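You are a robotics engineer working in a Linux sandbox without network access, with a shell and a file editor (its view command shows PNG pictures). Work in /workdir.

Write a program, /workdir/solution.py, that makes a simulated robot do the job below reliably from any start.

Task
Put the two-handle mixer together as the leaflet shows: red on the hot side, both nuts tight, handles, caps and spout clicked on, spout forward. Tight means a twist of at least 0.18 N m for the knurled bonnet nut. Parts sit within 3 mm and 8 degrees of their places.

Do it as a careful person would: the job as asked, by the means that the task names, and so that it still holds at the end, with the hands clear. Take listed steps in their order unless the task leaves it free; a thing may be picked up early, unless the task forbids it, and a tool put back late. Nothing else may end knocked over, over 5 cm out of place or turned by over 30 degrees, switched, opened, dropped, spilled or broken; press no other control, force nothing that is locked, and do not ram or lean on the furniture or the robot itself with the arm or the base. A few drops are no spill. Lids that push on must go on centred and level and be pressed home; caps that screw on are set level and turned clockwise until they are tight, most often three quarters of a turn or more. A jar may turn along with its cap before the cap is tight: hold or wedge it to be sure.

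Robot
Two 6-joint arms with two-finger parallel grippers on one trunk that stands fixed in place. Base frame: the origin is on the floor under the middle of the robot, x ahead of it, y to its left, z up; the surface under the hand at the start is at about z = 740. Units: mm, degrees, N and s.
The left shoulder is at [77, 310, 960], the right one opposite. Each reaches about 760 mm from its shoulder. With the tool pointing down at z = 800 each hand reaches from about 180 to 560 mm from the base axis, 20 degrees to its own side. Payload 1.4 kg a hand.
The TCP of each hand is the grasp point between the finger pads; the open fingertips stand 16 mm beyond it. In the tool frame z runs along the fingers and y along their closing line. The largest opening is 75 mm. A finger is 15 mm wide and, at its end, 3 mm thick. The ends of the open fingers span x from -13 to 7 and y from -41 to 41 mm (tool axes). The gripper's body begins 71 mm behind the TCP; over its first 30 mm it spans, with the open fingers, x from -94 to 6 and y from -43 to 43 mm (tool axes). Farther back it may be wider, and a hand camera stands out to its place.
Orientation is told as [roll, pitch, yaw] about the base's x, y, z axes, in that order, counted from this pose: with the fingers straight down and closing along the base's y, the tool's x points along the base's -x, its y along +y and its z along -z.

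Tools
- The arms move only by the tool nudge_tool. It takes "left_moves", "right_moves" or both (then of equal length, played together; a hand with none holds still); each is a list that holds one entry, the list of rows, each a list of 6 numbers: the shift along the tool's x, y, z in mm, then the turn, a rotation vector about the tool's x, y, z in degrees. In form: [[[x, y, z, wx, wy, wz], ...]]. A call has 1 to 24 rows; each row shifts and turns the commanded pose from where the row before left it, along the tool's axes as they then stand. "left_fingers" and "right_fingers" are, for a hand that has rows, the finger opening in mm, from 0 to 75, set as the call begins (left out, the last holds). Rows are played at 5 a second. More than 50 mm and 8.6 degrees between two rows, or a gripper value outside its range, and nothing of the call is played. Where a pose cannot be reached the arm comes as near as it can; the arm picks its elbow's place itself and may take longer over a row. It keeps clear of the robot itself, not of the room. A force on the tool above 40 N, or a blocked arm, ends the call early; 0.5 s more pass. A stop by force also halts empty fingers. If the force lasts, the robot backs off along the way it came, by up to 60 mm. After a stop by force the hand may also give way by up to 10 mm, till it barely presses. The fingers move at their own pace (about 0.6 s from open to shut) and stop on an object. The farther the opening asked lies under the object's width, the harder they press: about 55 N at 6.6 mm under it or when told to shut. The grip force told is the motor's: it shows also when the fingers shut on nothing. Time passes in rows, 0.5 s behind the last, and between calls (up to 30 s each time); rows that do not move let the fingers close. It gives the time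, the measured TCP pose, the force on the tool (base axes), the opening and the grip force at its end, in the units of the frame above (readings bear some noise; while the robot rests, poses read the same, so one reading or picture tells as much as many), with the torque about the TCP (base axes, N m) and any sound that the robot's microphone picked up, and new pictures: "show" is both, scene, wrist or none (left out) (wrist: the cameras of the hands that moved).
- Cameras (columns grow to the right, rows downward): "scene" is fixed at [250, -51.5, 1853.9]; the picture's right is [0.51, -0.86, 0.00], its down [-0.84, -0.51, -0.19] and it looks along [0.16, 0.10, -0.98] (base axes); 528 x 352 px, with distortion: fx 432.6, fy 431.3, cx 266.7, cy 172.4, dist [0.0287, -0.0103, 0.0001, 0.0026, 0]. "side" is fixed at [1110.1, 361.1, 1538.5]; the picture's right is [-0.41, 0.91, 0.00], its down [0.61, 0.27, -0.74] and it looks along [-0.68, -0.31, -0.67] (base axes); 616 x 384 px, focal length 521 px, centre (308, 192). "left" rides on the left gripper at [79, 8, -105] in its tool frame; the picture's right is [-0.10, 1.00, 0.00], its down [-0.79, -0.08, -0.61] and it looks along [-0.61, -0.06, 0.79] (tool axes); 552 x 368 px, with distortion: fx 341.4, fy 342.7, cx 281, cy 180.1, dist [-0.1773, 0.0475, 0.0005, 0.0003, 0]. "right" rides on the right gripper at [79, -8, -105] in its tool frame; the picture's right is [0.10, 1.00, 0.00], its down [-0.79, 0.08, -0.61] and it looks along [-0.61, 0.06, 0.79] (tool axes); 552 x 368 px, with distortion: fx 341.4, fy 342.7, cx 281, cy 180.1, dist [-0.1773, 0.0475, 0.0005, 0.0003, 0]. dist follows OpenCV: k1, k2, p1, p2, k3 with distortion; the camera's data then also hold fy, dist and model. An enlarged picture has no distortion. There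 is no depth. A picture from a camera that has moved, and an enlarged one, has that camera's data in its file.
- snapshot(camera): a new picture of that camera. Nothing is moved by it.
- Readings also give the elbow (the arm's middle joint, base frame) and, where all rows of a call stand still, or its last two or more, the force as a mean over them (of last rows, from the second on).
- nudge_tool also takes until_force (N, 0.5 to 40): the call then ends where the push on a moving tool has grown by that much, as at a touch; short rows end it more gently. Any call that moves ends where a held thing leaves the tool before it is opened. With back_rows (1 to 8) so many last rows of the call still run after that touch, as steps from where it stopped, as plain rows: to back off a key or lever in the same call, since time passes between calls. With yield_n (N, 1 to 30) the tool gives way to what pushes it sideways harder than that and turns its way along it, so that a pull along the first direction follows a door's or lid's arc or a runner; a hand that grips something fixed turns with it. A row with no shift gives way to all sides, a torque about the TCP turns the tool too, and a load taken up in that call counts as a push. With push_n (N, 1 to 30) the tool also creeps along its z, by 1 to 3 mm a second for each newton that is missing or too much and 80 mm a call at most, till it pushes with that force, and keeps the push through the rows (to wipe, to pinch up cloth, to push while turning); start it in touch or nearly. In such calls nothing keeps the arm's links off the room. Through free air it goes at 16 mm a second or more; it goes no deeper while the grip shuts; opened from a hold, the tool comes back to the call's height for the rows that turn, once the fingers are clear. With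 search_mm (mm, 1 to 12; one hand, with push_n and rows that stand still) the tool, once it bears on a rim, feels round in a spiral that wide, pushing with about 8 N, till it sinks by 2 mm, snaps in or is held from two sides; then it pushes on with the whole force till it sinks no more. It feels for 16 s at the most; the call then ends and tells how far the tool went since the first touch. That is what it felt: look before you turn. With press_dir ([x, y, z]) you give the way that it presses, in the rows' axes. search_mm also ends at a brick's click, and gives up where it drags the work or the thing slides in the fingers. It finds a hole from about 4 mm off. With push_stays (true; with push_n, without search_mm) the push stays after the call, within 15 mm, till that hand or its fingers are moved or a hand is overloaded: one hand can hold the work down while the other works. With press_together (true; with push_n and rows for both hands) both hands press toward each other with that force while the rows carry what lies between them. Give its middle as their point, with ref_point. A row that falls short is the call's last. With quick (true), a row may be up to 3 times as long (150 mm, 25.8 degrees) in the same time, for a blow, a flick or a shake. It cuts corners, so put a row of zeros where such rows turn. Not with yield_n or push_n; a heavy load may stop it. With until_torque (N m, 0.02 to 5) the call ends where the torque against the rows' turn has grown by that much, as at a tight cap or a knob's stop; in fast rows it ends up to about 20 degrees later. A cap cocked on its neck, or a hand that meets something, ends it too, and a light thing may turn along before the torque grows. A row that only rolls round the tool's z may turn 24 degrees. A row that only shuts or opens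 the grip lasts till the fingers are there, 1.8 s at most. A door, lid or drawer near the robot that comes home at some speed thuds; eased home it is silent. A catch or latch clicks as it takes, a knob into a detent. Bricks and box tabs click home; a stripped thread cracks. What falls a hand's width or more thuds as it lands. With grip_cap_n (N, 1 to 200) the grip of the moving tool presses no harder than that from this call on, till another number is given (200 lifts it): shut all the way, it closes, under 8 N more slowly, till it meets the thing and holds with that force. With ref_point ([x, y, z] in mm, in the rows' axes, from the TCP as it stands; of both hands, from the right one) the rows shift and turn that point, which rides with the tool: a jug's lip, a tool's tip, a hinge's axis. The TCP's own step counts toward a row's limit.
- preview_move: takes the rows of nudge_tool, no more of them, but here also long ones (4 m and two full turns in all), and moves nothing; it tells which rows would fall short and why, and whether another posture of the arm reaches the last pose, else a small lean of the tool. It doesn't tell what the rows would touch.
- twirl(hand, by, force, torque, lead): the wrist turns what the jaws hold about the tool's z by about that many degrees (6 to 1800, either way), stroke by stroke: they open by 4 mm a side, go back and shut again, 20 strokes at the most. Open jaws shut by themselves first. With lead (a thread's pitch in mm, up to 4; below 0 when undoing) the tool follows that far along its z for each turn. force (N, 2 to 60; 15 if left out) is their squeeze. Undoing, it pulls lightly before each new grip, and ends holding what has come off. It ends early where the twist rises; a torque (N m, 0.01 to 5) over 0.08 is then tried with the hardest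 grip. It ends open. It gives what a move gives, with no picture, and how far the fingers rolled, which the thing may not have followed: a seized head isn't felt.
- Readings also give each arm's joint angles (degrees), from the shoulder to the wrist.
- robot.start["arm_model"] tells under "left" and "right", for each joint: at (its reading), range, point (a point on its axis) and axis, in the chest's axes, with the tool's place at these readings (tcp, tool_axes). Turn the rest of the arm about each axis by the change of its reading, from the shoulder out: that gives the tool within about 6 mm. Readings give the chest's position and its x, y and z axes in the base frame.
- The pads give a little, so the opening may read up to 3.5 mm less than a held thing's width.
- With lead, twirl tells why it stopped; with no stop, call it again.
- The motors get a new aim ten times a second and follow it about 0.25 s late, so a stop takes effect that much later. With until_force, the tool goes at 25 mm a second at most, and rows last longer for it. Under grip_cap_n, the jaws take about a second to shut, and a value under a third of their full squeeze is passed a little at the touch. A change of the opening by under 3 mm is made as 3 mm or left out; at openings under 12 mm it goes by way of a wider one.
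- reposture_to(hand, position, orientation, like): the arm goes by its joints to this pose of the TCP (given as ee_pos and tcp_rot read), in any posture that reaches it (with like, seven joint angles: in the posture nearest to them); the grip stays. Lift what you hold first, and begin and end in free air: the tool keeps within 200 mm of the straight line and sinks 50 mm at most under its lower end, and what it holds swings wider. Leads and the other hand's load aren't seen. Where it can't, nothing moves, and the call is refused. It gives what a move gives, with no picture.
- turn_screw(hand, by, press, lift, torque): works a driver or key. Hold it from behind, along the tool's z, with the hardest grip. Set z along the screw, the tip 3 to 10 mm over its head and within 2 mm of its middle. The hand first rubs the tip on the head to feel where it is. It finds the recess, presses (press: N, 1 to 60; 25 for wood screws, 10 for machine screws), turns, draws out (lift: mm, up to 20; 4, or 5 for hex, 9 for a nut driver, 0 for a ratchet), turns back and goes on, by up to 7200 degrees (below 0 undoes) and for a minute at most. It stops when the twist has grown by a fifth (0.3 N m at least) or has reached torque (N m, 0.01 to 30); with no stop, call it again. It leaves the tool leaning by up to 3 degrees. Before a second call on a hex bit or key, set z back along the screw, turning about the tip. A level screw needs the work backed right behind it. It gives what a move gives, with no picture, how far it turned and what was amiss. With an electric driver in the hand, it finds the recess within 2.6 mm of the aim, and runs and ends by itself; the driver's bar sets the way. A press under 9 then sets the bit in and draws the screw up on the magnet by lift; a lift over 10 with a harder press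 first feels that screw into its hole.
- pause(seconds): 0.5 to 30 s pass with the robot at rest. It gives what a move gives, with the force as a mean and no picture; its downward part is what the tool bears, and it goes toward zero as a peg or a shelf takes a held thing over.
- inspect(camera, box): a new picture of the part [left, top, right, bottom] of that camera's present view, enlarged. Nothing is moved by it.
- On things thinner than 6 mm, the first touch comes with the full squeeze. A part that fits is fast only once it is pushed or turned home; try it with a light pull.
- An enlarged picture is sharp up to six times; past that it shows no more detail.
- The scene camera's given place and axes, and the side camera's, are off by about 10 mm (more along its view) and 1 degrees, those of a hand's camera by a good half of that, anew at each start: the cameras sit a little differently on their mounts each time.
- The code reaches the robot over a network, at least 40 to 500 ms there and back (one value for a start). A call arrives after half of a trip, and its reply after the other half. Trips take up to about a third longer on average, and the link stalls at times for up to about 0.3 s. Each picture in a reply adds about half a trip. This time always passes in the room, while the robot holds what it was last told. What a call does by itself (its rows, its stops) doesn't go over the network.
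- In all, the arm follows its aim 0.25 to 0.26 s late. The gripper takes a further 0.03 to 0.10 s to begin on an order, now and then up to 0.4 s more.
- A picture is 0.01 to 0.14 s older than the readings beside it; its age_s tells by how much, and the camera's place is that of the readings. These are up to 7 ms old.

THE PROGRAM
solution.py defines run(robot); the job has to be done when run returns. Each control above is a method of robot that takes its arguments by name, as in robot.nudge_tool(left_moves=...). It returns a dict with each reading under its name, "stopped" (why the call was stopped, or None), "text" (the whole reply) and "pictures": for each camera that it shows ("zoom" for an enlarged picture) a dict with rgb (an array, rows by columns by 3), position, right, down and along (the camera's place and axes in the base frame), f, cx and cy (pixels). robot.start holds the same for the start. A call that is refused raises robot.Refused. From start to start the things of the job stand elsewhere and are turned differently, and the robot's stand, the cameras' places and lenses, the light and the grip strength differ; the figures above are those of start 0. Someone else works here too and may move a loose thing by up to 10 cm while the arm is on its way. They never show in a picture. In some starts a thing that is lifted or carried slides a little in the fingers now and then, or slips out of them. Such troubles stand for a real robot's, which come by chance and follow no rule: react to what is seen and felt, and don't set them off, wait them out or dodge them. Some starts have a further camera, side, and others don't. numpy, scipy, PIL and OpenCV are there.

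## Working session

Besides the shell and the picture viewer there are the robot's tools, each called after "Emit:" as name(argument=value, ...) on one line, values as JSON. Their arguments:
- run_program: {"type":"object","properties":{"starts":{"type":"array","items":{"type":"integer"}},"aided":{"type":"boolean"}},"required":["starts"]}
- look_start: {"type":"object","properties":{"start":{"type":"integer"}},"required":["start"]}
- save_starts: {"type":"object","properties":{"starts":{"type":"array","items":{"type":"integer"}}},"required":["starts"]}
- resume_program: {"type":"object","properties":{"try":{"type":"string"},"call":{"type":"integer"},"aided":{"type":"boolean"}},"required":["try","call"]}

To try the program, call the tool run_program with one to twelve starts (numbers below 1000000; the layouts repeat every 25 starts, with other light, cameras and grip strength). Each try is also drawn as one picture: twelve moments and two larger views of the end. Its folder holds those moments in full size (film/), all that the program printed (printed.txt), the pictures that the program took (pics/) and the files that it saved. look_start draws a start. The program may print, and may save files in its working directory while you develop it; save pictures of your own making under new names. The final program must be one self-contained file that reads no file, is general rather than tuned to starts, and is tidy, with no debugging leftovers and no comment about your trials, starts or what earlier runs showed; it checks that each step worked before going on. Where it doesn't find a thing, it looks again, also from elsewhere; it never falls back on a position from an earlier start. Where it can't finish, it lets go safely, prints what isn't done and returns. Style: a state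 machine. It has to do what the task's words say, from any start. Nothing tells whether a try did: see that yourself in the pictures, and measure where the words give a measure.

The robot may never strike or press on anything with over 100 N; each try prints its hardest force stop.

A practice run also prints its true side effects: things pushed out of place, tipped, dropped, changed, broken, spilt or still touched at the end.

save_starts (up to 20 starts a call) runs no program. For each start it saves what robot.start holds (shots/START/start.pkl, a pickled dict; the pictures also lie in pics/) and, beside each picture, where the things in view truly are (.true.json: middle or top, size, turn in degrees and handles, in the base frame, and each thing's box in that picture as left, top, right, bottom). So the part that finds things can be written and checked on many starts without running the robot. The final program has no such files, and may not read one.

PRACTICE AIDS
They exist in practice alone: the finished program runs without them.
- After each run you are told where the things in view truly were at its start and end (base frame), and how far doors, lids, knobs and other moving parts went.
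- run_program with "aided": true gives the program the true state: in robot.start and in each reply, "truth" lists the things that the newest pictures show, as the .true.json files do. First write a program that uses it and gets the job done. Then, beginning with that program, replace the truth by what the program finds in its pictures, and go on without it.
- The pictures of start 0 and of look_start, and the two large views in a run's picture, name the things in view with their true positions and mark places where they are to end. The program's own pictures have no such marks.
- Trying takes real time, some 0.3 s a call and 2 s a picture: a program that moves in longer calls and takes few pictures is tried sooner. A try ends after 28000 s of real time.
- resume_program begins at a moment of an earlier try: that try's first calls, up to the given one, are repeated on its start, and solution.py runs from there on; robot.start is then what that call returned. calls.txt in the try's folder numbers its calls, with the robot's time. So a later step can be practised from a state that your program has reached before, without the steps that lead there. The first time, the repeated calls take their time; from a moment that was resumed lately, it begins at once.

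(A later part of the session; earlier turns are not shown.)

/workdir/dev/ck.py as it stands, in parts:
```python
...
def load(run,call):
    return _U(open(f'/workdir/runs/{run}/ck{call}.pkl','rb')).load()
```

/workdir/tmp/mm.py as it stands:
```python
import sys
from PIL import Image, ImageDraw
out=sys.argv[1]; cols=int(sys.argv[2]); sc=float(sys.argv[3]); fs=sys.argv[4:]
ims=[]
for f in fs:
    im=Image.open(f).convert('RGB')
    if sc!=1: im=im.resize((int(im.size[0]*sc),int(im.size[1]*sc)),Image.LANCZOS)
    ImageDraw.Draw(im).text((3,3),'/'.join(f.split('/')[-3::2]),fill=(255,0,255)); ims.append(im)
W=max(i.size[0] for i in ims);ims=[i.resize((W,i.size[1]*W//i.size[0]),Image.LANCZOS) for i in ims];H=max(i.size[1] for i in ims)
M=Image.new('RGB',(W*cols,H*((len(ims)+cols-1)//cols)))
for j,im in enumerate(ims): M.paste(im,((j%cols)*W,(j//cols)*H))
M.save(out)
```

```bash
cd /workdir; cat src/g_body.py src/h_parts.py; cat dev/tail.py dev/b.sh dev/sh.sh
```

```text
# ---------------------------------------------------------------- drawing the body near

WORKPLACE = np.array([300.0, 0.0])
FACING = -90.0


def grasp_pose(T, height, yaw, lean):
    """The hand's pose that puts its fingertips on a thing's axis at some height."""
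    R = aim(yaw, lean)
    return pose(R, apply(T, (0, 0, height)) - 16 * R[:, 2])


class Hauler:
    """Slides the heavy body over the table, round the loose parts, and turns it to face the robot."""

    def __init__(self, bench):
        self.bench, self.body = bench, bench.things["body"]

    @property
    def place(self):
        T = self.body.T
        return np.array([T[0, 3], T[1, 3], bearing(T[:3, 0])])

    def crowding(self, places, yaw):
        """For each place, the cost of the body standing there."""
        points = np.concatenate([apply(thing.T, thing.shape.edges[::3, :3]) for thing in self.bench.things.values()
                                 if thing is not self.body])
        points = points[points[:, 2] < TABLE + 40, :2]
        local = np.abs((points - places[:, None]) @ rot((0, 0, yaw))[:2, :2]) - (125, 56)
        gap = (length(local.clip(0)) + local.max(2).clip(None, 0)).min(1)
        return (30 - gap).clip(0) ** 2 / 20

    def plan(self):
        """The way to a place near the robot where there is room to turn, and the angle to turn by."""
        x, y, yaw = self.place
        xs, ys = np.arange(max(x, 340), 244, -10), y + np.arange(-250, 251, 10)
        cost, came = np.abs(ys - y) * 5, []
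        turns = [wrap(FACING - yaw)] + ([wrap(FACING - yaw) - 360 * np.sign(wrap(FACING - yaw))] if abs(wrap(FACING - yaw)) > 150 else [])
        best = (np.inf,)
        for row, at in enumerate(xs):
            places = np.c_[np.full(len(ys), at), ys]
            steps = cost + 0.01 * (ys[:, None] - ys) ** 2 + 1e6 * (np.abs(ys[:, None] - ys) > 21)
            came.append(steps.argmin(1))
            cost = steps.min(1) + self.crowding(places, yaw)
            for turn in turns if at < 341 else []:
                sweep = np.max([self.crowding(places, yaw + u * turn) for u in np.linspace(0, 1, 10)], 0)
                total = cost + 3 * sweep + 3 * self.crowding(places, FACING) + 0.02 * length(places - WORKPLACE) ** 2
                if total.min() < best[0]:
                    best = total.min(), row, total.argmin(), turn
        _, last, column, turn = best
        way = []
        for row in range(last, -1, -1):
            way.insert(0, (xs[row], ys[column], yaw))
            column = came[row][column]
        return np.array(way), turn

    def choose_hold(self, way, holds, height, gap):
        """The best of some (yaw, lean) for either hand to take the body along a way."""
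        best, T = (-np.inf, None), self.body.T
        for arm in self.bench.arms.values():
            for yaw, lean in holds:
                hold = grasp_pose(T, height, yaw, lean)
                along = [flat(x, y, TABLE, turned) @ inverse(T) @ hold for x, y, turned in (way[len(way) // 2], way[-1])]
                room = min(arm.room(each) for each in [hold, hold @ shift(z=-40)] + along)
                if room > 8:
                    clear = self.bench.clearance(arm, [hold, hold @ shift(z=-15)], gap).min()
                    worth = 4 * min(clear, 5) + 0.3 * min(room, 30) - 0.2 * lean - 0.05 * abs(wrap(yaw - arm.facing(T[:3, 3])))
                    if worth > best[0]:
                        best = worth, (arm, inverse(T) @ hold)
        if best[1] is None:
            raise Trouble("the body is out of reach")
        return best[1]

    def slide(self, arm, way):
        """Takes the gripped body along a way, pushing just as hard as its friction asks."""
        grip, push = inverse(self.body.T) @ arm.T, np.zeros(6)
        for x, y, yaw in way:
            for _ in range(8):
                reply = arm.move(flat(x, y, TABLE, yaw) @ grip, push=push, point=self.body.T[:3, 3] + 30 * UP, step=12)
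                behind = np.array([x, y, yaw]) - self.place
                behind[2] = wrap(behind[2])
                push[[0, 1, 5]] += (0.2, 0.2, 0.05) * behind
                dbg('slide', self.place.round(1), behind.round(1), push.round(2), arm.T[2, 3].round(1), arm.value('contact_force'), arm.gap)
                if reply["stopped"] or length(push[:2]) > 24 or abs(push[5]) > 2.2:
                    return False
                if length(behind[:2]) < 7 and abs(behind[2]) < 5:
                    break
        return True

    def shove(self, way, holds, height, gap):
        bench, body = self.bench, self.body
        arm, grip = self.choose_hold(way, holds, height, gap)
        bench.take_turn(arm)
        bench.close_in(arm, body, lambda: body.T @ grip, gap)
        arm.stay(4, fingers=0, grip_cap_n=200)
        body.hand_over(arm, np.zeros(6))
        self.slide(arm, way)
        x, y, yaw = self.place
        arm.move(arm.T, rest=2)
        body.put(None, flat(x, y, TABLE, yaw), [4, 4, 0, 0, 0, 8])
        arm.stay(3, fingers=gap)
        reply = arm.move(arm.T @ shift(z=-60), rest=2, show="wrist")
        bench.see(bench.picture(arm, reply), body)

    def draw_near(self):
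        way, turn = self.plan()
        self.shove(way, [(yaw, lean) for yaw in range(-120, 121, 10) for lean in range(0, 46, 8)], 58, 50)

    def square_up(self):
        way, turn = self.plan()
        start, end = self.place, way[-1] + (0, 0, turn)
        way = np.linspace(start, end, math.ceil(max(abs(turn) / 6, length(end[:2] - start[:2]) / 10)) + 1)
        self.shove(way, [(start[2] + 180 * k, 0) for k in range(2)], 41, 75)


# ---------------------------------------------------------------- taking parts and putting them in


@dataclass
class Kind:
    tip: float        # how high up the part the fingertips hold it
    width: float      # its width there
    squeeze: float
    lean: float       # the lean of the hand that suits it
    lift: float       # the rise that frees it from its holder
    entry: float      # its foot's height over the table where it meets its partner,
    home: float       # and where it is in place


KINDS = {
    "seat": Kind(5, 16.2, 8, 5, 10, 86, 52),
    "cartridge": Kind(32, 11.4, 200, 25, 25, 86, 62),
    "nut": Kind(5, 32.4, 200, 0, 10, 124, 78.5),
    "bell": Kind(30, 45, 30, 15, 10, 124, 51),
    "handle": Kind(10, 43.4, 200, 10, 10, 124, 104),
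    "cap": Kind(8.5, 22, 30, 5, 10, 135, 127),
    "spout": Kind(45, 16.6, 200, 25, 35, 76.5, 53),
    "rod": Kind(88, 13, 30, 25, 35, 74, 51),
}


class Fitter:
    """One part on its way from the table into the mixer."""

    def __init__(self, bench, name):
        self.bench, self.part, self.body = bench, bench.things[name], bench.things["body"]
        self.kind = KINDS[name.split()[-1]]
        self.site = WELLS.get(name.split()[0], GUIDE if name == "rod" else (0, 0))
        self.arm, self.turn = None, 0.0

    def target(self, height, turn=0.0):
        """The part's pose on its own axis of the body."""
        return self.body.T @ flat(*self.site, height, turn)

    def hand_at(self, height):
        return self.target(height, self.turn) @ inverse(self.part.local)

    def best_turn(self, arm, grip):
        """How the part, held by grip, is best turned when it goes in, and what that is worth."""
        kind, best = self.kind, (-np.inf, 0.0)
        for turn in [0.0] if self.part.name == "spout" else np.arange(-180, 180, 10.0):
            holds = [self.target(height, turn) @ grip for height in (kind.entry + 15, max(kind.home, kind.entry - 60))]
            room = min(arm.room(T) for T in holds)
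            askew = abs(wrap(bearing(holds[0][:3, 1]) - 90 - arm.facing(holds[0][:3, 3])))
            if room > 8 and askew < 100:
                clear = self.bench.clearance(arm, holds, kind.width + 8, (self.part, self.body)).min()
                best = max(best, (2 * min(clear, 8) + 0.2 * min(room, 30) - 0.05 * askew, turn))
        return best

    def choose_grasp(self):
        """The hand, its yaw and lean, and the opening that suit both the taking and the putting in."""
        bench, kind, T = self.bench, self.kind, self.part.T
        best = (-np.inf,)
        for arm in bench.arms.values():
            facing = arm.facing(T[:3, 3])
            for lean in range(0, 51, 5):
                placing = None
                for yaw in [bearing(T[:3, 1])] if self.part.name == "spout" else facing + np.arange(-90, 91, 15):
                    hold = grasp_pose(T, kind.tip, yaw, lean)
                    room = min(arm.room(each) for each in (hold, shift(z=kind.lift) @ hold, hold @ shift(z=-45)))
                    if room < 8:
                        continue
                    placing = placing or self.best_turn(arm, inverse(T) @ hold)
                    for spare in (22, 14, 8):
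                        gap = min(kind.width + spare, 75)
                        clear = bench.clearance(arm, [hold, hold @ shift(z=-12), hold @ shift(z=-30)], gap, (self.part,), False).min()
                        worth = (2 * min(clear, 7) + 0.25 * spare + 0.2 * min(room, 25) - 0.25 * abs(lean - kind.lean)
                                 - 0.05 * abs(wrap(yaw - facing)) + placing[0])
                        if worth > best[0]:
                            best = worth, arm, yaw, lean, gap
        if len(best) == 1:
            raise Trouble(f"the {self.part.name} is out of reach")
        return best[1:]

    def fetch(self):
        bench, part, kind = self.bench, self.part, self.kind
        arm, yaw, lean, gap = self.choose_grasp()
        dbg('grasp', part.name, arm.name, round(yaw), lean, gap)
        self.arm = arm
        bench.take_turn(arm)
        bench.close_in(arm, part, lambda: grasp_pose(part.T, kind.tip, yaw, lean), gap)
        arm.stay(6, fingers=0, grip_cap_n=kind.squeeze)
        dbg('shut', arm.gap, arm.value('gripper_force'))
        if not kind.width - 4.5 < arm.gap < kind.width + 2:
            raise Trouble(f"the fingers missed the {part.name}")
        nominal = grasp_pose(np.eye(4), kind.tip, 90, lean)
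        x, _, z = arm.miss(grasp_pose(part.T, kind.tip, yaw, lean), (0, 0, 16)) @ rot((0, 0, yaw))
        start = arm.T
        part.put(arm, inverse(shift(y=x, z=z) @ nominal), [0.2, 1.0, 1.0, 3.0, 0.5, 0.5])
        for rise in np.arange(5, kind.lift + 1, 5):
            arm.move(shift(z=rise) @ start, step=5)
            arm.learn_lag(shift(z=rise) @ start, 0.5)
            dbg('lift', rise, arm.miss(shift(z=rise) @ start, (0, 0, 16)), arm.value('contact_force'))

    def look(self):
        """Learns from a close picture how the part lies in the fingers and where it has to go."""
        bench, arm, part = self.bench, self.arm, self.part
        bench.see(bench.picture(arm), self.body, 8 * STANDING)
        site = apply(self.target(0), np.r_[circle(16, 70), circle(16, self.kind.entry)])
        picture = bench.close_up(arm, np.r_[apply(part.T, part.shape.skin), site])
        bench.see(picture, part)
        bench.see(picture, self.body)

    def offer(self):
        bench, arm, kind = self.bench, self.arm, self.kind
        self.turn = self.best_turn(arm, inverse(self.part.local))[1]
        bench.travel(arm, self.hand_at(kind.entry + 15), rest=2)
        self.look()

# ================================================================ development only
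import pickle,time,sys,os,base64,zlib
np.set_printoptions(precision=2,suppress=True,linewidth=200)
class Log:
    def __init__(s,robot):
        s.r=robot;s.log=[];s.start=robot.start;s.Refused=robot.Refused;s.n=globals().get('CALL0',0);s.t0=time.time()
    def __getattr__(s,name):
        f=getattr(s.r,name)
        def g(**kw):
            r=f(**kw);s.n+=1
            if 'truth' in r: s.truth=r['truth']
            odd=[l for l in r['text'].split('\n') if l and not l.startswith(('clock','left_','right_','chest','left joints','right joints')) ] if name not in('inspect','snapshot') else []
            odd=[l for l in odd if 'picture' not in l.lower() and 'truth' not in l and 'stops so far' not in l]
            if odd: print('   [%d] %s:'%(s.n,name),' | '.join(odd)[:330])
            s.log.append((s.n,name,kw,{k:v for k,v in r.items() if k not in('pictures','text')}))
            return r
        return g
LOG=None;SEEN=[];VERBOSE=True
def dbg(*a): say('  ',*a)
def say(*a): print('%d'%LOG.n,*a,flush=True)
_locate=locate
def locate(picture,shape,expected,spread,blockers=(),**k):
    t=time.time();fit=_locate(picture,shape,expected,spread,blockers,**k);globals()['LAST']=(fit,blockers,expected,time.time()-t);return fit
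def overlay(picture,shape,T,blockers,name):
    im=cv2.resize(picture.raw,None,fx=1.5,fy=1.5,interpolation=cv2.INTER_CUBIC)
    for u in Outline(picture,shape,T,blockers).pixels: cv2.circle(im,tuple(int(v) for v in ((u+.5)*1.5-.5)*16),14,(255,0,255),-1,cv2.LINE_AA,4)
    if picture.camera.parent: im=im[::-1,::-1]
    cv2.imwrite('v%04d_%s.jpg'%(LOG.n,name.replace(' ','_')),im[...,::-1])
_pinit=Picture.__init__
def pinit(s,data,camera): _pinit(s,data,camera);s.raw=np.ascontiguousarray(data['rgb']);s.data={k:v for k,v in data.items() if k!='rgb'}
Picture.__init__=pinit
_see=Bench.see
def see(s,picture,thing,*a,**k):
    before=thing.local;ok=_see(s,picture,thing,*a,**k);fit,bl,exp,dt=LAST
    if VERBOSE: say('  see',thing.name,'zoom' if picture.focal[0]>500 else '','ok' if ok else 'NO','%.2f'%fit.score,'off',untwist(inverse(exp)@fit.T).round(1),'moved',untwist(inverse(before)@thing.local).round(1),'sur %.0f'%SUR,'%.1fs'%dt)
    overlay(picture,thing.shape,fit.T,bl,thing.name)
    SEEN.append(dict(n=LOG.n,name=thing.name,ok=ok,fit=fit.T,score=fit.score,T=inverse(picture.camera.T)@thing.T,cam=picture.camera.T,data=picture.data,png=cv2.imencode('.png',picture.raw)[1],exp=exp,
        gap=picture.camera.parent.gap if picture.camera.parent else None,mount=picture.camera.local,parent=getattr(thing.parent,'name',None),others={n:t.T for n,t in s.things.items()}))
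    return ok
Bench.see=see;SUR=0
_sur=Belief.surprise
def sur(s,*a): globals()['SUR']=_sur(s,*a);return SUR
Belief.surprise=sur
def state(arm,T=None,tag=''):
    W=arm.T;r=arm.link.readings
    say(tag,arm.name[0],'t',r['clock'],W[:3,3].round(1),'' if T is None else 'e %s %s'%((W[:3,3]-T[:3,3]).round(1),rotvec(W[:3,:3]@T[:3,:3].T).round(1)),'F',arm.value('contact_force'),'M',arm.value('wrist_torque'),'dq',(arm.linkage.solve(arm.command)[0]-arm.joints).round(1),'gap',arm.gap,arm.value('gripper_force'))
def truth(*names):
    for t in getattr(LOG,'truth',[]):
        if any(n in t['name'] for n in names): say('   truth',t['name'],t['centre'],t['yaw'],t['tilt'],t['foot_top_z'])
class _P(pickle.Pickler):
    def persistent_id(s,o):
        if o is LOG: return 'robot'
        if isinstance(o,Shape):
            for k,v in SHAPES.items():
                if v is o: return 'shape:'+k
        if isinstance(o,type) and o.__name__ in globals() and globals()[o.__name__] is o and o.__module__==Link.__module__: return 'class:'+o.__name__
        if isinstance(o,np.ndarray) and o.dtype==np.float32 and o.ndim==3: return 'img:1:1'
        if isinstance(o,np.ndarray) and o.dtype==np.uint8 and o.ndim==3: return 'img:%d:%d'%o.shape[:2]
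class _U(pickle.Unpickler):
    def persistent_load(s,p):
        k=p.split(':');return LOG if p=='robot' else SHAPES[k[1]] if k[0]=='shape' else globals()[k[1]] if k[0]=='class' else np.zeros((int(k[1]),int(k[2]),3),np.uint8)
def checkpoint(job,tag=''):
    with open('ck%d.pkl'%LOG.n,'wb') as f: _P(f).dump(job)
    say('checkpoint',tag)
def restore():
    import io
    job=_U(io.BytesIO(zlib.decompress(base64.b64decode(CKPT)))).load()
    b=getattr(job,'bench',job)
    b.things['body'].shape=body_shape()
    for c in ('green','teal'):
        if c in b.things: b.things[c].shape=tray_shape(c)
    for a in b.arms.values():
        if not hasattr(a,'first_picture'): a.first_picture=Picture(dict(rgb=np.zeros((368,552,3),np.uint8),f=341.4,fy=342.7,cx=281,cy=180.1,dist=[-0.1773,0.0475,0.0005,0.0003,0]),a.camera)
    if hasattr(job,'kind'): job.kind=KINDS[job.part.name.split()[-1]]
    return job
def aided_survey(b):
    rng=np.random.default_rng(0)
    for t in b.link.robot.start['truth']:
        n=t['name'];x,y,_=t['centre'];z=t['foot_top_z'][0];side='hot' if y>0 else 'cold';e=rng.normal(size=2)*3
        if n=='faucet body': b.add('body',body_shape(),flat(x+e[0],y+e[1],TABLE,t['yaw']),[6,6,0,0,0,2]);continue
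        kind=next((k for k in SHAPES if k in n),None)
        if not kind: continue
        if kind=='spout': x,y=apply(flat(x,y,0,t['yaw']),(0,36,0))[:2]
        z=TABLE+(TRAY_FLOOR if z>742 else 0)
        b.add(kind if kind in('spout','rod') else side+' '+kind,SHAPES[kind],flat(x+e[0],y+e[1],z,t['yaw']),[6,6,.3,1,1,3])
        if kind=='cartridge':
            c='green' if y>0 else 'teal';at=SOCKETS[c][side+' cartridge'];b.add(c,tray_shape(c),flat(x+e[0],y+e[1],TABLE,t['yaw'])@shift(-at[0],-at[1]),[6,6,0,0,0,2])
_run=globals().get('run')
def run(robot):
    globals()['LOG']=Log(robot)
    try: (globals().get('main') or _run)(LOG)
    finally:
        pickle.dump(LOG.log,open('log.pkl','wb'));pickle.dump(SEEN,open('seen.pkl','wb'));print('calls',LOG.n,'real %.0f s'%(time.time()-LOG.t0))

def rel(f,tag=""):
    P=inverse(f.target(0,f.turn))@f.part.T
    a=f.arm;say(tag,'part',P[:3,3].round(1),rotvec(P[:3,:3]).round(1),'F',a.value('contact_force'),'M',a.value('wrist_torque'),'dq',(a.linkage.solve(a.command)[0]-a.joints).round(1),'gap',a.gap)
def zoom(f,name):
    pic=f.bench.close_up(f.arm,apply(f.target(0),np.r_[circle(20,f.kind.entry-25),circle(20,f.kind.entry+20)]));cv2.imwrite('z%04d_%s.jpg'%(LOG.n,name),pic.raw[::-1,::-1,::-1]);return pic
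def down(f,hs,lat=True):
    arm=f.arm
    for h in hs:
        r=arm.move(f.hand_at(h),step=2);rel(f,h)
        if r['stopped']: break
def hover(f,h=3):
    arm=f.arm;T=f.hand_at(f.kind.entry+h)
    arm.move(T,step=5);f.look();T=f.hand_at(f.kind.entry+h);arm.settle(T,.4,1,f.part.local[:3,3]);rel(f)
def letgo(f,spare=12,up=50):
    arm=f.arm;arm.move(arm.T,step=3);arm.stay(4,fingers=f.kind.width+spare);f.part.hand_over(f.body,[1,1,1,2,2,2]);arm.move(shift(z=up)@arm.T,step=10,show='wrist',rest=2)
def press(f,Fs):
    arm=f.arm;T=arm.T;arm.lag=np.zeros(6)
    for F in Fs:
        r=arm.move(T,push=np.array([0,0,-F,0,0,0.]),point=f.part.T[:3,3],step=4,rest=1);rel(f,'F%d'%F)
        if r['stopped'] or 'click' in r['text']: print({k:v for k,v in r.items() if not k.startswith(('left','right','chest','text','pictures','truth'))});break
    arm.move(T,step=6);rel(f)
#!/bin/bash
# dev/b.sh [experiment.py] [run call]   -> development build
cd /workdir; cat src/*.py dev/tail.py > solution.py
[ -n "$1" ] && [ "$1" != "-" ] && cat "$1" >> solution.py
if [ -n "$2" ]; then python3 - "$2" "$3" >> solution.py <<'P'
import sys,base64,zlib
print('CALL0=%s\nCKPT=%r'%(sys.argv[2],base64.b64encode(zlib.compress(open(f'/workdir/runs/{sys.argv[1]}/ck{sys.argv[2]}.pkl','rb').read())).decode()))
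P
fi
python3 -c "import ast;ast.parse(open('/workdir/solution.py').read())"
#!/bin/bash
# dev/sh.sh [cols] [scale] [glob]: print the newest run and montage its pictures
cd /workdir; r=runs/$(ls runs | tail -1); [ -n "$R" ] && r=runs/$R; cut -c1-230 $r/printed.txt | head -${N:-150}; rm -f tmp/a.png; python3 tmp/mm.py tmp/a.png ${1:-4} ${2:-0.6} $(ls $r/${3:-[vz]*.jpg} | sort -t/ -k3.2)
```

```bash
cd /workdir; for f in dev/x1.py dev/x2.py dev/x3.py dev/x4.py dev/x5.py dev/x6.py dev/x6b.py dev/x7.py dev/x8.py dev/x9.py dev/off.py dev/ck.py dev/lg.py dev/find0.py tmp/mm.py; do echo "#### $f"; cat $f; done; ls runs
```

```text
#### dev/x1.py
def calibrate(b,arm,views):
    b.take_turn(arm);body=b.things['body']
    for v in views:
        pic=b.view(arm,apply(body.T,(0,0,50)),[(v[0],l,v[2]) for l in range(v[1],50,8)],75)
        if pic is None: say('no view',v);continue
        b.see(pic,body)
def report(b):
    for a in b.arms.values():
        m=b.belief.mean;s=np.sqrt(np.diag(b.belief.cov))
        say(a.name,'dq',m[a.offsets],'+-',s[a.offsets],'sag',m[a.sag][1:5],'stand',m[a.stand],'mount',m[a.camera.slots])
    say('body',untwist(b.things['body'].T))
def main(R):
    b=Bench(R);aided_survey(b)
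    for a in b.arms.values():
        say(b.see_fingers(a,Picture(R.start['pictures'][a.name],a.camera)),LAST[0].score)
    for a in b.arms.values():
        calibrate(b,a,[(0,10,300),(-40,10,260),(-25,30,230),(35,30,260),(40,5,250),(0,0,240)])
    report(b);checkpoint(b)
#### dev/x2.py
def main(R):
    b=restore();h=Hauler(b)
    h.draw_near();truth('body');say(h.place);checkpoint(b)
    h.square_up();truth('body');say(h.place);checkpoint(b)
#### dev/x3.py
def main(R):
    b=restore();body=b.things['body']
    f=Fitter(b,'hot seat');t=time.time();f.fetch();say(time.time()-t)
    f.offer();rel(f)
    arm=f.arm;foot=f.part.local[:3,3]
    arm.move(f.hand_at(90),step=5);arm.settle(f.hand_at(90),.3,.7,foot);rel(f);f.look();rel(f);checkpoint(f)
    arm.settle(f.hand_at(89),.3,.7,foot);rel(f);zoom(f,'a')
    for h in (87,85,83,81,79):
        arm.move(f.hand_at(h),step=2);rel(f,h)
    zoom(f,'b');truth('seat')
    arm.stay(4,fingers=26);zoom(f,'c');arm.move(shift(z=40)@arm.T,show='wrist');truth('seat');zoom(f,'d');checkpoint(b)
#### dev/x4.py
def main(R):
    b=restore();body=b.things['body'];b.things['hot seat'].put(body,flat(-76,0,52),[.3]*6)
    f=Fitter(b,'hot cartridge');f.fetch();zoom(f,'lift')
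    f.offer();rel(f);hover(f);checkpoint(f);zoom(f,'a');truth('hot cart')
    down(f,[87,85,83,81,79,76,73,70,67,64,61,58,55])
    zoom(f,'b');truth('hot cart')
    letgo(f);truth('hot cart');zoom(f,'d');checkpoint(b)
#### dev/x5.py
def main(R):
    b=restore();body=b.things['body'];b.things['hot cartridge'].put(body,flat(-76,0,61),[.3]*6)
    f=Fitter(b,'hot nut');f.fetch()
    f.offer();rel(f);hover(f);checkpoint(f);zoom(f,'a');truth('nut')
    down(f,[124,120,116,112,109,106,103,100,96,92,89,86,83,80,77,74])
    f.kind.entry=95
    zoom(f,'b');truth('nut');checkpoint(f)
    arm=f.arm
    r=b.link('twirl',hand=arm.name,by=720,force=20,torque=0.25,lead=1.5);print(r['text'][-600:]);rel(f);zoom(f,'c');b.link('pause',seconds=.5);b.link('snapshot',camera='left');truth('nut')
#### dev/x6.py
def main(R):
    f=restore();b=f.bench;arm=f.arm;body=f.body
    h=79;yaw=bearing(arm.T[:3,1])-90;face=arm.facing(arm.T[:3,3])
    def at(y,h): return grasp_pose(f.target(h),5,y,0)
    def show(tag):
        say(tag,'roll %.1f'%arm.joints[5],'miss',arm.miss(at(yaw,h),(0,0,16)).round(1),'F',arm.value('contact_force'),'M',arm.value('wrist_torque'),'dq',(arm.linkage.solve(arm.command)[0]-arm.joints).round(1),arm.gap)
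    def arc(a,b_,h,step): return [arm.command_for(at(y,h)) for y in np.linspace(a,b_,int(abs(a-b_)/step)+2)]
    arm.lag[:]=0
    for stroke in range(8):
        arm.move(at(yaw,h-4))
        r=arm.drive(arc(yaw,face-90,h-4,8.2)[1:],until_torque=.2)
        yaw=bearing(arm.T[:3,1])-90;show('s%d'%stroke)
        if r['stopped']: break
        h-=.75
        arm.move(at(yaw,h));arm.stay(3,fingers=52)
        arm.drive(arc(yaw,face+90,h,8.2)[1:]);yaw=face+90
        arm.settle(at(yaw,h),1,1.5,(0,0,16),4);arm.stay(4,fingers=0);checkpoint(f)
    arm.stay(3,show='wrist');show('end');truth('nut','body');checkpoint(f)
    for k in range(8):
        yaw-=1;arm.move(at(yaw,h-2),rest=1);show(k)
        if abs(arm.value('wrist_torque')[2])>.6: break
    arm.stay(3,show='wrist');show('end');truth('nut','body');checkpoint(f)
#### dev/x6b.py
def main(R):
    f=restore();b=f.bench;arm=f.arm;body=f.body
    h=79;yaw=bearing(arm.T[:3,1])-90;face=arm.facing(arm.T[:3,3])
    def at(y,h): return grasp_pose(f.target(h),5,y,0)
    def show(tag):
        say(tag,'cmd %.1f yaw %.1f'%(yaw,bearing(arm.T[:3,1])-90),'miss',arm.miss(at(yaw,h),(0,0,16)).round(1),'M',arm.value('wrist_torque')[2],'dq %.1f'%(arm.linkage.solve(arm.command)[0]-arm.joints)[5])
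    def arc(a,b_,h,step): return [arm.command_for(at(y,h)) for y in np.linspace(a,b_,int(abs(a-b_)/step)+2)]
    arm.lag[:]=0
    arm.move(at(yaw,h-4))
    r=arm.drive(arc(yaw,yaw-92,h-4,8.2)[1:]);yaw-=92;show('')
    for k in range(22):
        yaw-=2.5;arm.move(at(yaw,h-2),rest=1);show(k)
    arm.stay(3,show='wrist');show('end');truth('nut','body')
#### dev/x7.py
def main(R):
    f=restore();b=f.bench;body=b.things['body'];letgo(f,20);f.part.put(body,flat(-76,0,78.5),[.3]*6)
    f=Fitter(b,'hot bell');f.fetch()
    f.offer();rel(f);hover(f);zoom(f,'a')
    down(f,[120,110,100,90,80,72,66,62,58,54,50,46,43])
    zoom(f,'b');letgo(f);truth('bell');f.part.put(body,flat(-76,0,51),[.3]*6);checkpoint(b)
    f=Fitter(b,'hot handle');f.fetch()
    f.offer();rel(f);hover(f);zoom(f,'a');checkpoint(f);truth('red')
    down(f,[124,121,118,115,112,109,106,103,100,97]);truth('red');zoom(f,'b');truth('red');checkpoint(f)
#### dev/x8.py
def main(R):
    b=restore();arm=b.arms['left'];T=grasp_pose(b.things['hot handle'].T,10,-9,10)@shift(z=-55)
    def show(tag):
        say(tag,'t',b.link.readings['clock'],'miss',arm.miss(T,(0,0,16)).round(1),'lag',(arm.linkage.solve(arm.command)[0]-arm.joints).round(2),'F',arm.value('contact_force'))
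    b.travel(arm,T,65);show('travel')
    for k in range(2): b.link('pause',seconds=.5);show(' pause')
    for i in range(5):
        arm.learn_lag(T);arm.move(T,step=1.5);show('learn')
        for k in range(2): b.link('pause',seconds=.5);show(' pause')
    T=T@shift(z=20);arm.move(T,step=8);show('down')
    for k in range(2): b.link('pause',seconds=.5);show(' pause')
    for i in range(5):
        arm.learn_lag(T);arm.move(T,step=1.5,rest=3);show('learn3')
    arm.stay(1);show('stay');arm.stay(1);show('stay');arm.stay(5);show('stay')
#### dev/x9.py
def main(R):
    f=restore();b=f.bench
    press(f,[10,13,16,19,22,25,28,31,34]);zoom(f,'b');truth('red');letgo(f,20);truth('red');checkpoint(b)
#### dev/off.py
import pickle,json,glob,sys,time
exec(''.join(open(f).read() for f in sorted(glob.glob('/workdir/src/*.py'))))
np.set_printoptions(precision=1,suppress=True,linewidth=200)
class Fake:
    def __init__(s,i):
        s.start=pickle.load(open(f'/workdir/shots/{i}/start.pkl','rb'));seen={}
        for f in glob.glob(f'/workdir/shots/{i}/pics/*.true.json'):
            for t in json.load(open(f))['things']: seen[(t['name'],tuple(t['centre']))]=t
        s.start['truth']=list(seen.values())
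def true_survey(b):
    for t in b.link.robot.start['truth']:
        n=t['name'];x,y,_=t['centre'];z=t['foot_top_z'][0];side='hot' if y>0 else 'cold'
        if n=='faucet body': b.add('body',body_shape(),flat(x,y,TABLE,t['yaw']),[6,6,0,0,0,2]);continue
        kind=next((k for k in SHAPES if k in n),None)
        if not kind: continue
        if kind=='spout': x,y=apply(flat(x,y,0,t['yaw']),(0,36,0))[:2]
        z=TABLE+(TRAY_FLOOR if z>742 else 0)
        b.add(kind if kind in('spout','rod') else side+' '+kind,SHAPES[kind],flat(x,y,z,t['yaw']),[6,6,.3,1,1,3])
        if kind=='cartridge':
            c='green' if y>0 else 'teal';at=SOCKETS[c][side+' cartridge'];b.add(c,tray_shape(c),flat(x,y,TABLE,t['yaw'])@shift(-at[0],-at[1]),[6,6,0,0,0,2])
#### dev/ck.py
import pickle,glob,io,sys
exec(''.join(open(f).read() for f in sorted(glob.glob('/workdir/src/*.py'))));exec(open('/workdir/dev/tail.py').read())
def load(run,call):
    return _U(open(f'/workdir/runs/{run}/ck{call}.pkl','rb')).load()
#### dev/lg.py
import pickle,sys,numpy as np
np.set_printoptions(precision=1,suppress=True,linewidth=220)
L=pickle.load(open(f'/workdir/runs/{sys.argv[1]}/log.pkl','rb'));a,b=int(sys.argv[2]),int(sys.argv[3])
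for n,name,kw,r in L:
    if a<=n<=b:
        s='left' if 'left_moves' in kw or kw.get('hand')=='left' else 'right'
        rows=kw.get(s+'_moves',[[]])[0]
        if s+'_ee_pos' not in r: print(n,name,kw);continue
        print(n,name,s[0],len(rows),np.sum(rows,0) if rows else '',{k:v for k,v in kw.items() if 'moves' not in k},'t',r['clock'],r[s+'_ee_pos'],r[s+'_tcp_rot'],'F',r[s+'_contact_force'],'M',r[s+'_wrist_torque'],r[s+'_finger_gap'],r[s+'_gripper_force'],r.get('stopped'),[k for k in r if not k.startswith(('left','right','chest','clock','stopped','truth'))])
#### dev/find0.py
def twist(v): return pose(rv(v[3:6]),v[:3])
def untwist(T): return np.r_[T[:3,3],rvec(T[:3,:3])]
def motion(P):
    """How points move for each of the six small motions of their frame (mm, degrees)."""
    J=np.zeros((len(P),3,6));J[:,:,:3]=np.eye(3)
    for k in range(3): J[:,:,3+k]=np.radians(np.cross(np.eye(3)[k],P))
    return J
class Picture:
    def __init__(s,d):
        s.rgb=np.asarray(d['rgb']);s.size=np.array(s.rgb.shape[1::-1]);s.f=np.array([d['f'],d.get('fy',d['f'])]);s.c=np.array([d['cx'],d['cy']])
        s.k=np.array(d.get('dist',np.zeros(5)),float);s.im=cv2.GaussianBlur(s.rgb.astype(np.float32),(0,0),.7);s.cache={}
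    def project(s,X):
        x=X[...,:2]/np.maximum(X[...,2:],1.);x=x/np.maximum(1,np.linalg.norm(x,axis=-1,keepdims=True)/1.5);a,b=x[...,0],x[...,1];r=a*a+b*b;k=s.k;m=1+k[0]*r+k[1]*r*r
        return np.stack([a*m+2*k[2]*a*b+k[3]*(r+2*a*a),b*m+k[2]*(r+2*b*b)+2*k[3]*a*b],-1)*s.f+s.c
    def grain(s,blur):
        if 0 not in s.cache:
            gx,gy=(cv2.Sobel(s.im,cv2.CV_32F,*o,scale=1/8) for o in ((1,0),(0,1)))
            xx,yy,xy=(gx*gx).sum(2),(gy*gy).sum(2),(gx*gy).sum(2)
            top=cv2.dilate(xx+yy,np.ones((3,3)))+25
            s.cache[0]=np.dstack([(xx-yy)/top,2*xy/top])
        if blur not in s.cache: s.cache[blur]=cv2.GaussianBlur(s.cache[0],(0,0),blur)*np.sqrt(1+blur*blur)
        return s.cache[blur]
def sample(im,u):
    u=u.astype(np.float32);return cv2.remap(im,u[...,0],u[...,1],cv2.INTER_LINEAR)
def outline(pic,shape,T,blockers=()):
    eye=inv(T)[:3,3];P,t,g=shape.contour(eye);X=apply(T,P);u=pic.project(X)
    ok=(X[:,2]>20)&(u>3).all(1)&(u<pic.size-4).all(1);ok[ok]=~shape.hides(P[ok],eye)
    for b,B in blockers: ok[ok]=~b.hides(apply(inv(B),X[ok]),inv(B)[:3,3],-.5)
    P,t,g,X,u=P[ok],t[ok],g[ok],X[ok],u[ok]
    d=unit(pic.project(apply(T,P+.1*t))-u);n=np.c_[-d[:,1],d[:,0]]
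    M=np.swapaxes(T[:3,:3]@motion(P),1,2)
    J=np.swapaxes(pic.project(X[:,None]+.01*M)-u[:,None],1,2)*100
    return P,u,n,J,g
def refine(pic,shape,T,T0,info,blockers,reach=(3,2,2),noise=1.2):
    for R in reach:
        P,u,n,J,g=outline(pic,shape,T,blockers)
        if len(P)<12: return T,np.zeros((6,6)),0.
        k=np.arange(-R-1,R+1.1,.5);v=sample(pic.im,u[:,None]+n[:,None]*k[:,None]);e=np.linalg.norm(v[:,2:]-v[:,:-2],axis=2)
        l,m,r=e[:,:-2],e[:,1:-1],e[:,2:];at=k[2:-2]+.25*(l-r)/np.minimum(l-2*m+r,-1e-3)
        good=((m>=l)&(m>r))*m*m/(m*m+64)*(m/(m.max(1,keepdims=True)+1e-3))
        A=np.einsum('ni,nij->nj',n,J);d=np.zeros(6);e0=untwist(inv(T)@T0);rows=np.arange(len(P))
        for s in (R*.6,R*.4,R*.3,.5):
            res=at-(A@d)[:,None];w=good/(1+(res/s)**2)**2;j=w.argmax(1);w=w[rows,j]/noise**2
            H=A.T@(A*w[:,None]);d=np.linalg.solve(H+info,A.T@(w*at[rows,j])+info@e0)
        T=T@twist(d)
    return T,H,agreement(pic,shape,T,blockers)
def agreement(pic,shape,T,blockers=()):
    P,u,n,J,g=outline(pic,shape,T,blockers)
    if len(P)<12: return 0.
    v=sample(pic.grain(0),u[None])[0];return float(np.mean(v[:,0]*(n[:,0]**2-n[:,1]**2)+v[:,1]*2*n[:,0]*n[:,1]))
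def locate(pic,shape,T0,cov,blockers=(),count=1500,tries=4):
    rng=np.random.default_rng(0);info=np.linalg.inv(cov);L=np.linalg.cholesky(cov)
    P,u,n,J,g=outline(pic,shape,T0,blockers)
    if len(P)<12: return T0,np.zeros((6,6)),0.
    i=rng.permutation(len(P))[:250];P,u,n,J=P[i],u[i],n[i],J[i];way=np.c_[n[:,0]**2-n[:,1]**2,2*n[:,0]*n[:,1]].astype(np.float32)
    B=(J@L).reshape(-1,6);val,vec=np.linalg.eigh(B.T@B/len(P));px=np.sqrt(np.maximum(val,1e-9));L=L@vec
    Z=rng.normal(size=(count,6))*1.2;Z[0]=0;span=px.max()/4
    while True:
        D=Z@L.T;Rm=Rot.from_rotvec(np.radians(D[:,3:])).as_matrix()
        X=(P@np.swapaxes(T0[:3,:3]@Rm,1,2)+(D[:,:3]@T0[:3,:3].T+T0[:3,3])[:,None]).astype(np.float32)
        blur=max([0]+[b for b in (1,2,3,4,6) if b<=span*.8])
        sc=(sample(pic.grain(blur),pic.project(X))*way).sum(2).mean(1)-.004*(Z*Z).sum(1)
        best=[]
        for j in np.argsort(-sc)[:300]:
            if not best or np.linalg.norm((Z[best]-Z[j])*px,axis=1).min()>max(span*.7,1.5): best.append(j)
            if len(best)==24: break
        if span<1: break
        Z=Z[best];Z=np.r_[Z,Z[(rng.random(count)**2*len(Z)).astype(int)]+rng.normal(size=(count,6))*np.minimum(span/px,.6)];span*=.6
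    out=[refine(pic,shape,T0@twist(L@Z[j]),T0,info,blockers) for j in best[:tries]]
    def worth(o): e=untwist(inv(T0)@o[0]);return o[2]-.004*e@info@e
    return max(out,key=worth)
#### tmp/mm.py
import sys
from PIL import Image, ImageDraw
out=sys.argv[1]; cols=int(sys.argv[2]); sc=float(sys.argv[3]); fs=sys.argv[4:]
ims=[]
for f in fs:
    im=Image.open(f).convert('RGB')
    if sc!=1: im=im.resize((int(im.size[0]*sc),int(im.size[1]*sc)),Image.LANCZOS)
    ImageDraw.Draw(im).text((3,3),'/'.join(f.split('/')[-3::2]),fill=(255,0,255)); ims.append(im)
W=max(i.size[0] for i in ims);ims=[i.resize((W,i.size[1]*W//i.size[0]),Image.LANCZOS) for i in ims];H=max(i.size[1] for i in ims)
M=Image.new('RGB',(W*cols,H*((len(ims)+cols-1)//cols)))
for j,im in enumerate(ims): M.paste(im,((j%cols)*W,(j//cols)*H))
M.save(out)
003_start0
004_start0
005_start0
005_start12
006_start0
007_start0
008_start0
009_start0
010_start0
011_start0
012_start0
012_start1
012_start3
013_start0
014_start0
015_start0
016_start0
017_start0
018_start0
019_start0
020_start0
021_start0
022_start0
023_start0
024_start0
025_start0
026_start0
```

View /workdir/start0/pics/000_scene.png

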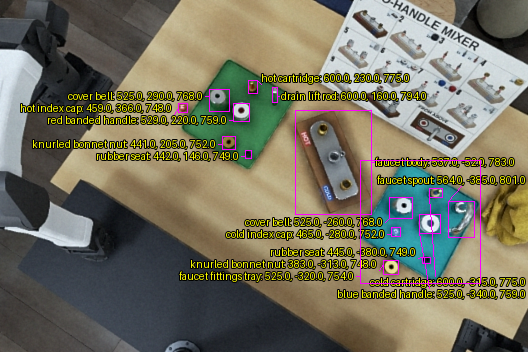

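```bash
cd /workdir; python3 - <<'P'
import pickle
L=pickle.load(open('runs/026_start0/log.pkl','rb'))
for n,name,kw,r in L:
    if 'heard' in r: print(n,r['heard'])
print(L[0][3].keys())
P
cut -c1-200 runs/024_start0/printed.txt | grep -v see | head -90; ls runs/018_start0 runs/024_start0
```

```text
431 snap
dict_keys(['stopped', 'clock', 'left_ee_pos', 'left_tcp_rot', 'left_contact_force', 'left_wrist_torque', 'left_finger_gap', 'left_gripper_force', 'left_joint angles', 'left_elbow', 'right_ee_pos', 'right_tcp_rot', 'right_contact_force', 'right_wrist_torque', 'right_finger_gap', 'right_gripper_force', 'right_joint angles', 'right_elbow', "left joints allow a turn about the tool's z of", 'chest position', 'chest axes', 'stops so far', 'truth'])
343    grasp hot bell left -1 15 67
347    close_in -35 [-0.78 -0.13 -0.69]
350    close_in -12 [-0.55  0.11 -1.1 ]
351    close_in 0 [-0.08 -0.27  0.39]
352    shut 43.5 27.5
353    lift 5 [ 1.2   0.19 -1.65] [-2.9  1.  -1. ]
354    lift 10 [-1.29 -0.66 -5.44] [ 3.2  0.8 -2.8]
357  part [  0.8  -0.5 139.1] [-0.9 -0.   1.3] F [ 0.7 -0.8  0. ] M [-0.01  0.06  0.02] dq [ 0.1 -0.4  0.8 -1.  -0.  -1.1] gap 43.5
364  part [ -0.1  -0.3 127.4] [ 0.1 -0.   0. ] F [-0.1 -0.9 -0.1] M [0.04 0.   0.  ] dq [-0.1 -0.5  0.6 -0.8 -0.4 -1.5] gap 43.5
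366 120 part [ -0.3   0.3 122.2] [ 0.4 -0.  -0.1] F [-1.2 -0.4  0.2] M [0.04 0.01 0.05] dq [-0.  -0.2  0.7 -0.9 -0.4 -1.4] gap 43.5
367 110 part [ -0.5   0.5 112.3] [ 0.4 -0.  -0.1] F [-1.  -0.3  1.3] M [0.06 0.06 0.06] dq [-0.  -0.2  0.7 -0.9 -0.4 -1.3] gap 43.5
368 100 part [ -1.6   1.4 101.2] [ 0.4  0.1 -0.1] F [ 0.4 -1.3  2.7] M [0.06 0.03 0.08] dq [ 0.1 -0.5  0.7 -0.7 -0.4 -1.2] gap 43.5
369 90 part [-0.8  0.2 92.3] [ 0.5  0.1 -0.3] F [0.2 0.8 0.3] M [0.05 0.   0.  ] dq [-0.1 -0.1  0.5 -0.8 -0.4 -1.2] gap 43.5
370 80 part [-1.1  0.  81.7] [ 0.3  0.1 -0.2] F [-1.8  1.2 -0.2] M [0.01 0.   0.01] dq [-0.  -0.2  0.6 -0.9 -0.5 -1.2] gap 43.5
371 72 part [-1.2  1.4 74.1] [ 0.4  0.1 -0.2] F [-0.8 -1.2  2.7] M [0.06 0.09 0.06] dq [ 0.  -0.4  0.8 -0.9 -0.5 -1.2] gap 43.5
372 66 part [-1.2  1.4 68.7] [ 0.5  0.1 -0.2] F [ 2.6 -3.2  0.5] M [0.07 0.08 0.07] dq [ 0.  -0.2  0.7 -0.8 -0.5 -1.2] gap 43.5
373 62 part [-0.2  1.2 65.3] [ 0.5  0.1 -0.3] F [-0.3 -0.8  1.2] M [0.03 0.04 0.  ] dq [-0.2 -0.2  0.9 -1.1 -0.5 -1.3] gap 43.5
374 58 part [-0.3  0.6 60.9] [ 0.5  0.1 -0.3] F [ 0.4 -0.4  0.7] M [ 0.04  0.03 -0.01] dq [-0.2 -0.1  0.7 -1.  -0.5 -1.3] gap 43.5
375 54 part [-0.   1.5 56.5] [ 0.6  0.1 -0.3] F [-0.7  0.5 -0.7] M [ 0.    0.   -0.02] dq [-0.2 -0.2  0.7 -0.8 -0.5 -1.3] gap 43.5
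376 50 part [-0.3  0.9 52. ] [ 0.4  0.1 -0.3] F [ 0.8 -0.1  1.9] M [ 0.01  0.04 -0.04] dq [-0.2 -0.3  0.8 -0.9 -0.5 -1.3] gap 43.5
377 46 part [ 0.6  1.9 50.5] [ 0.6  0.1 -0.4] F [1.3 0.8 5. ] M [ 0.07  0.17 -0.09] dq [-0.3 -0.1  1.  -1.3 -0.5 -1.3] gap 43.5
378 43 part [ 0.4  2.2 50.7] [ 0.8  0.1 -0.4] F [ 3.  -3.   3.6] M [ 0.04  0.15 -0.08] dq [-0.3  0.5  1.2 -1.7 -0.5 -1.3] gap 43.5
382    truth cover bell [300.0, 70.0, 816.0] -129.0 0 [792.0, 841.0]
382    truth cover bell [525.0, -260.0, 768.0] -90.0 0 [744.0, 793.0]
382 checkpoint 
382    grasp hot handle left -9 10 65.4
388    close_in -35 [-3.18  1.5  -3.39]
393    close_in -12 [-2.19  1.25 -2.95]
398    close_in 0 [ 5.35 -2.48  3.81]
399    shut 42.9 54.2
400    lift 5 [ 0.49 -1.9  -4.52] [ 0.8 -0.7  4.4]
401    lift 10 [-0.89 -1.08 -8.49] [-1.2 -0.6  1.5]
404  part [  2.2   2.7 140.1] [-2.7  0.3  1.3] F [ 0.7  1.1 -0.2] M [ 0.03  0.02 -0.02] dq [-0.2 -0.3  1.  -1.1 -0.1 -1.3] gap 42.9
415  part [  0.2   0.3 127.3] [ 0.1 -0.   0. ] F [ 2.3 -2.4  0.7] M [ 0.05  0.01 -0.02] dq [-0.1 -1.1  0.7 -0.3 -0.4 -1.2] gap 42.9
416 checkpoint 
416    truth red banded handle [300.0, 70.0, 884.0] -1.0 1 [868.0, 900.0]
417 124 part [  0.6  -1.2 125.2] [ 0.   0.  -0.1] F [ 2.2 -2.  -1.4] M [ 0.04  0.03 -0.06] dq [-0.2 -0.9  0.6 -0.6 -0.4 -1.2] gap 42.9
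418 121 part [  0.2  -0.3 123.5] [ 0.3 -0.   0. ] F [-0.6 -0.4 -0.1] M [0.04 0.02 0.03] dq [-0.1 -0.7  0.7 -0.5 -0.4 -1.2] gap 42.9
419 118 part [  0.1   0.5 122.1] [ 0.5 -0.   0. ] F [-0.2  0.8  0.5] M [ 0.02 -0.01 -0.02] dq [-0.1 -0.5  0.9 -0.7 -0.4 -1.2] gap 42.9
420 115 part [  0.2   0.5 119.3] [ 0.6 -0.   0. ] F [-0.3 -0.6  0.5] M [ 0.02 -0.02 -0.02] dq [-0.1 -0.4  0.8 -0.6 -0.5 -1.2] gap 42.9
421 112 part [ -0.2  -0.  116.2] [ 0.5 -0.   0. ] F [0.2 0.2 0.5] M [0.02 0.04 0.03] dq [-0.1 -0.4  0.7 -0.7 -0.4 -1.2] gap 42.9
422 109 part [  0.8   0.5 112. ] [ 0.5  0.  -0.1] F [ 1.  -1.3  2.2] M [ 0.1   0.06 -0.04] dq [-0.3 -0.6  0.7 -0.4 -0.5 -1.2] gap 42.9
423 106 part [ -0.2   0.4 109.4] [ 0.5 -0.1  0.1] F [-0.9  0.5  0.8] M [0.07 0.05 0.05] dq [-0.  -0.5  0.7 -0.5 -0.4 -1.2] gap 42.9
424 103 part [  0.6   0.4 108. ] [ 0.5 -0.1 -0. ] F [ 1.5 -0.9  3.3] M [0.11 0.06 0.01] dq [-0.2 -0.4  0.9 -0.9 -0.4 -1.2] gap 42.9
425 100 part [  0.6   0.6 107.5] [ 0.6 -0.1 -0. ] F [ 1.9 -1.7  5.2] M [0.11 0.12 0.03] dq [-0.2 -0.1  1.2 -1.3 -0.4 -1.2] gap 42.9
426 97 part [  1.3   0.7 107.5] [ 0.6 -0.1 -0.1] F [ 2.1 -1.1  8.7] M [0.11 0.1  0.  ] dq [-0.3  0.1  1.6 -2.  -0.4 -1.2] gap 42.9
426    truth red banded handle [300.0, 69.0, 865.0] -1.0 1 [849.0, 881.0]
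427    truth red banded handle [300.0, 69.0, 865.0] -1.0 1 [849.0, 881.0]
427 checkpoint 
calls 427 real 145 s
runs/018_start0:
calls.txt
ck122.pkl
ck141.pkl
film
film.png
log.pkl
pics
printed.txt
seen.pkl
solution.py
v0099_hot_seat.jpg
v0112_body.jpg
v0113_body.jpg
v0113_hot_seat.jpg
v0121_body.jpg
v0122_body.jpg
v0122_hot_seat.jpg
z0131_a.jpg
z0137_b.jpg
z0139_c.jpg
z0141_d.jpg

runs/024_start0:
calls.txt
ck382.pkl
ck416.pkl
ck427.pkl
film
film.png
log.pkl
pics
printed.txt
seen.pkl
solution.py
v0344_hot_bell.jpg
v0356_body.jpg
v0357_body.jpg
v0357_hot_bell.jpg
v0359_body.jpg
v0360_body.jpg
v0360_hot_bell.jpg
v0383_hot_handle.jpg
v0403_body.jpg
v0404_body.jpg
v0404_hot_handle.jpg
v0406_body.jpg
v0407_body.jpg
v0407_hot_handle.jpg
z0365_a.jpg
z0379_b.jpg
z0416_a.jpg
z0427_b.jpg
```

```bash
cd /workdir; python3 tmp/mm.py tmp/a.png 4 0.7 runs/018_start0/z*.jpg runs/019_start0/z*.jpg runs/024_start0/z*.jpg; python3 -c "
from PIL import Image
import glob
for f in glob.glob('runs/018_start0/z*.jpg'): print(Image.open(f).size)"
```

```text
(552, 372)
(552, 372)
(552, 372)
(552, 372)
```

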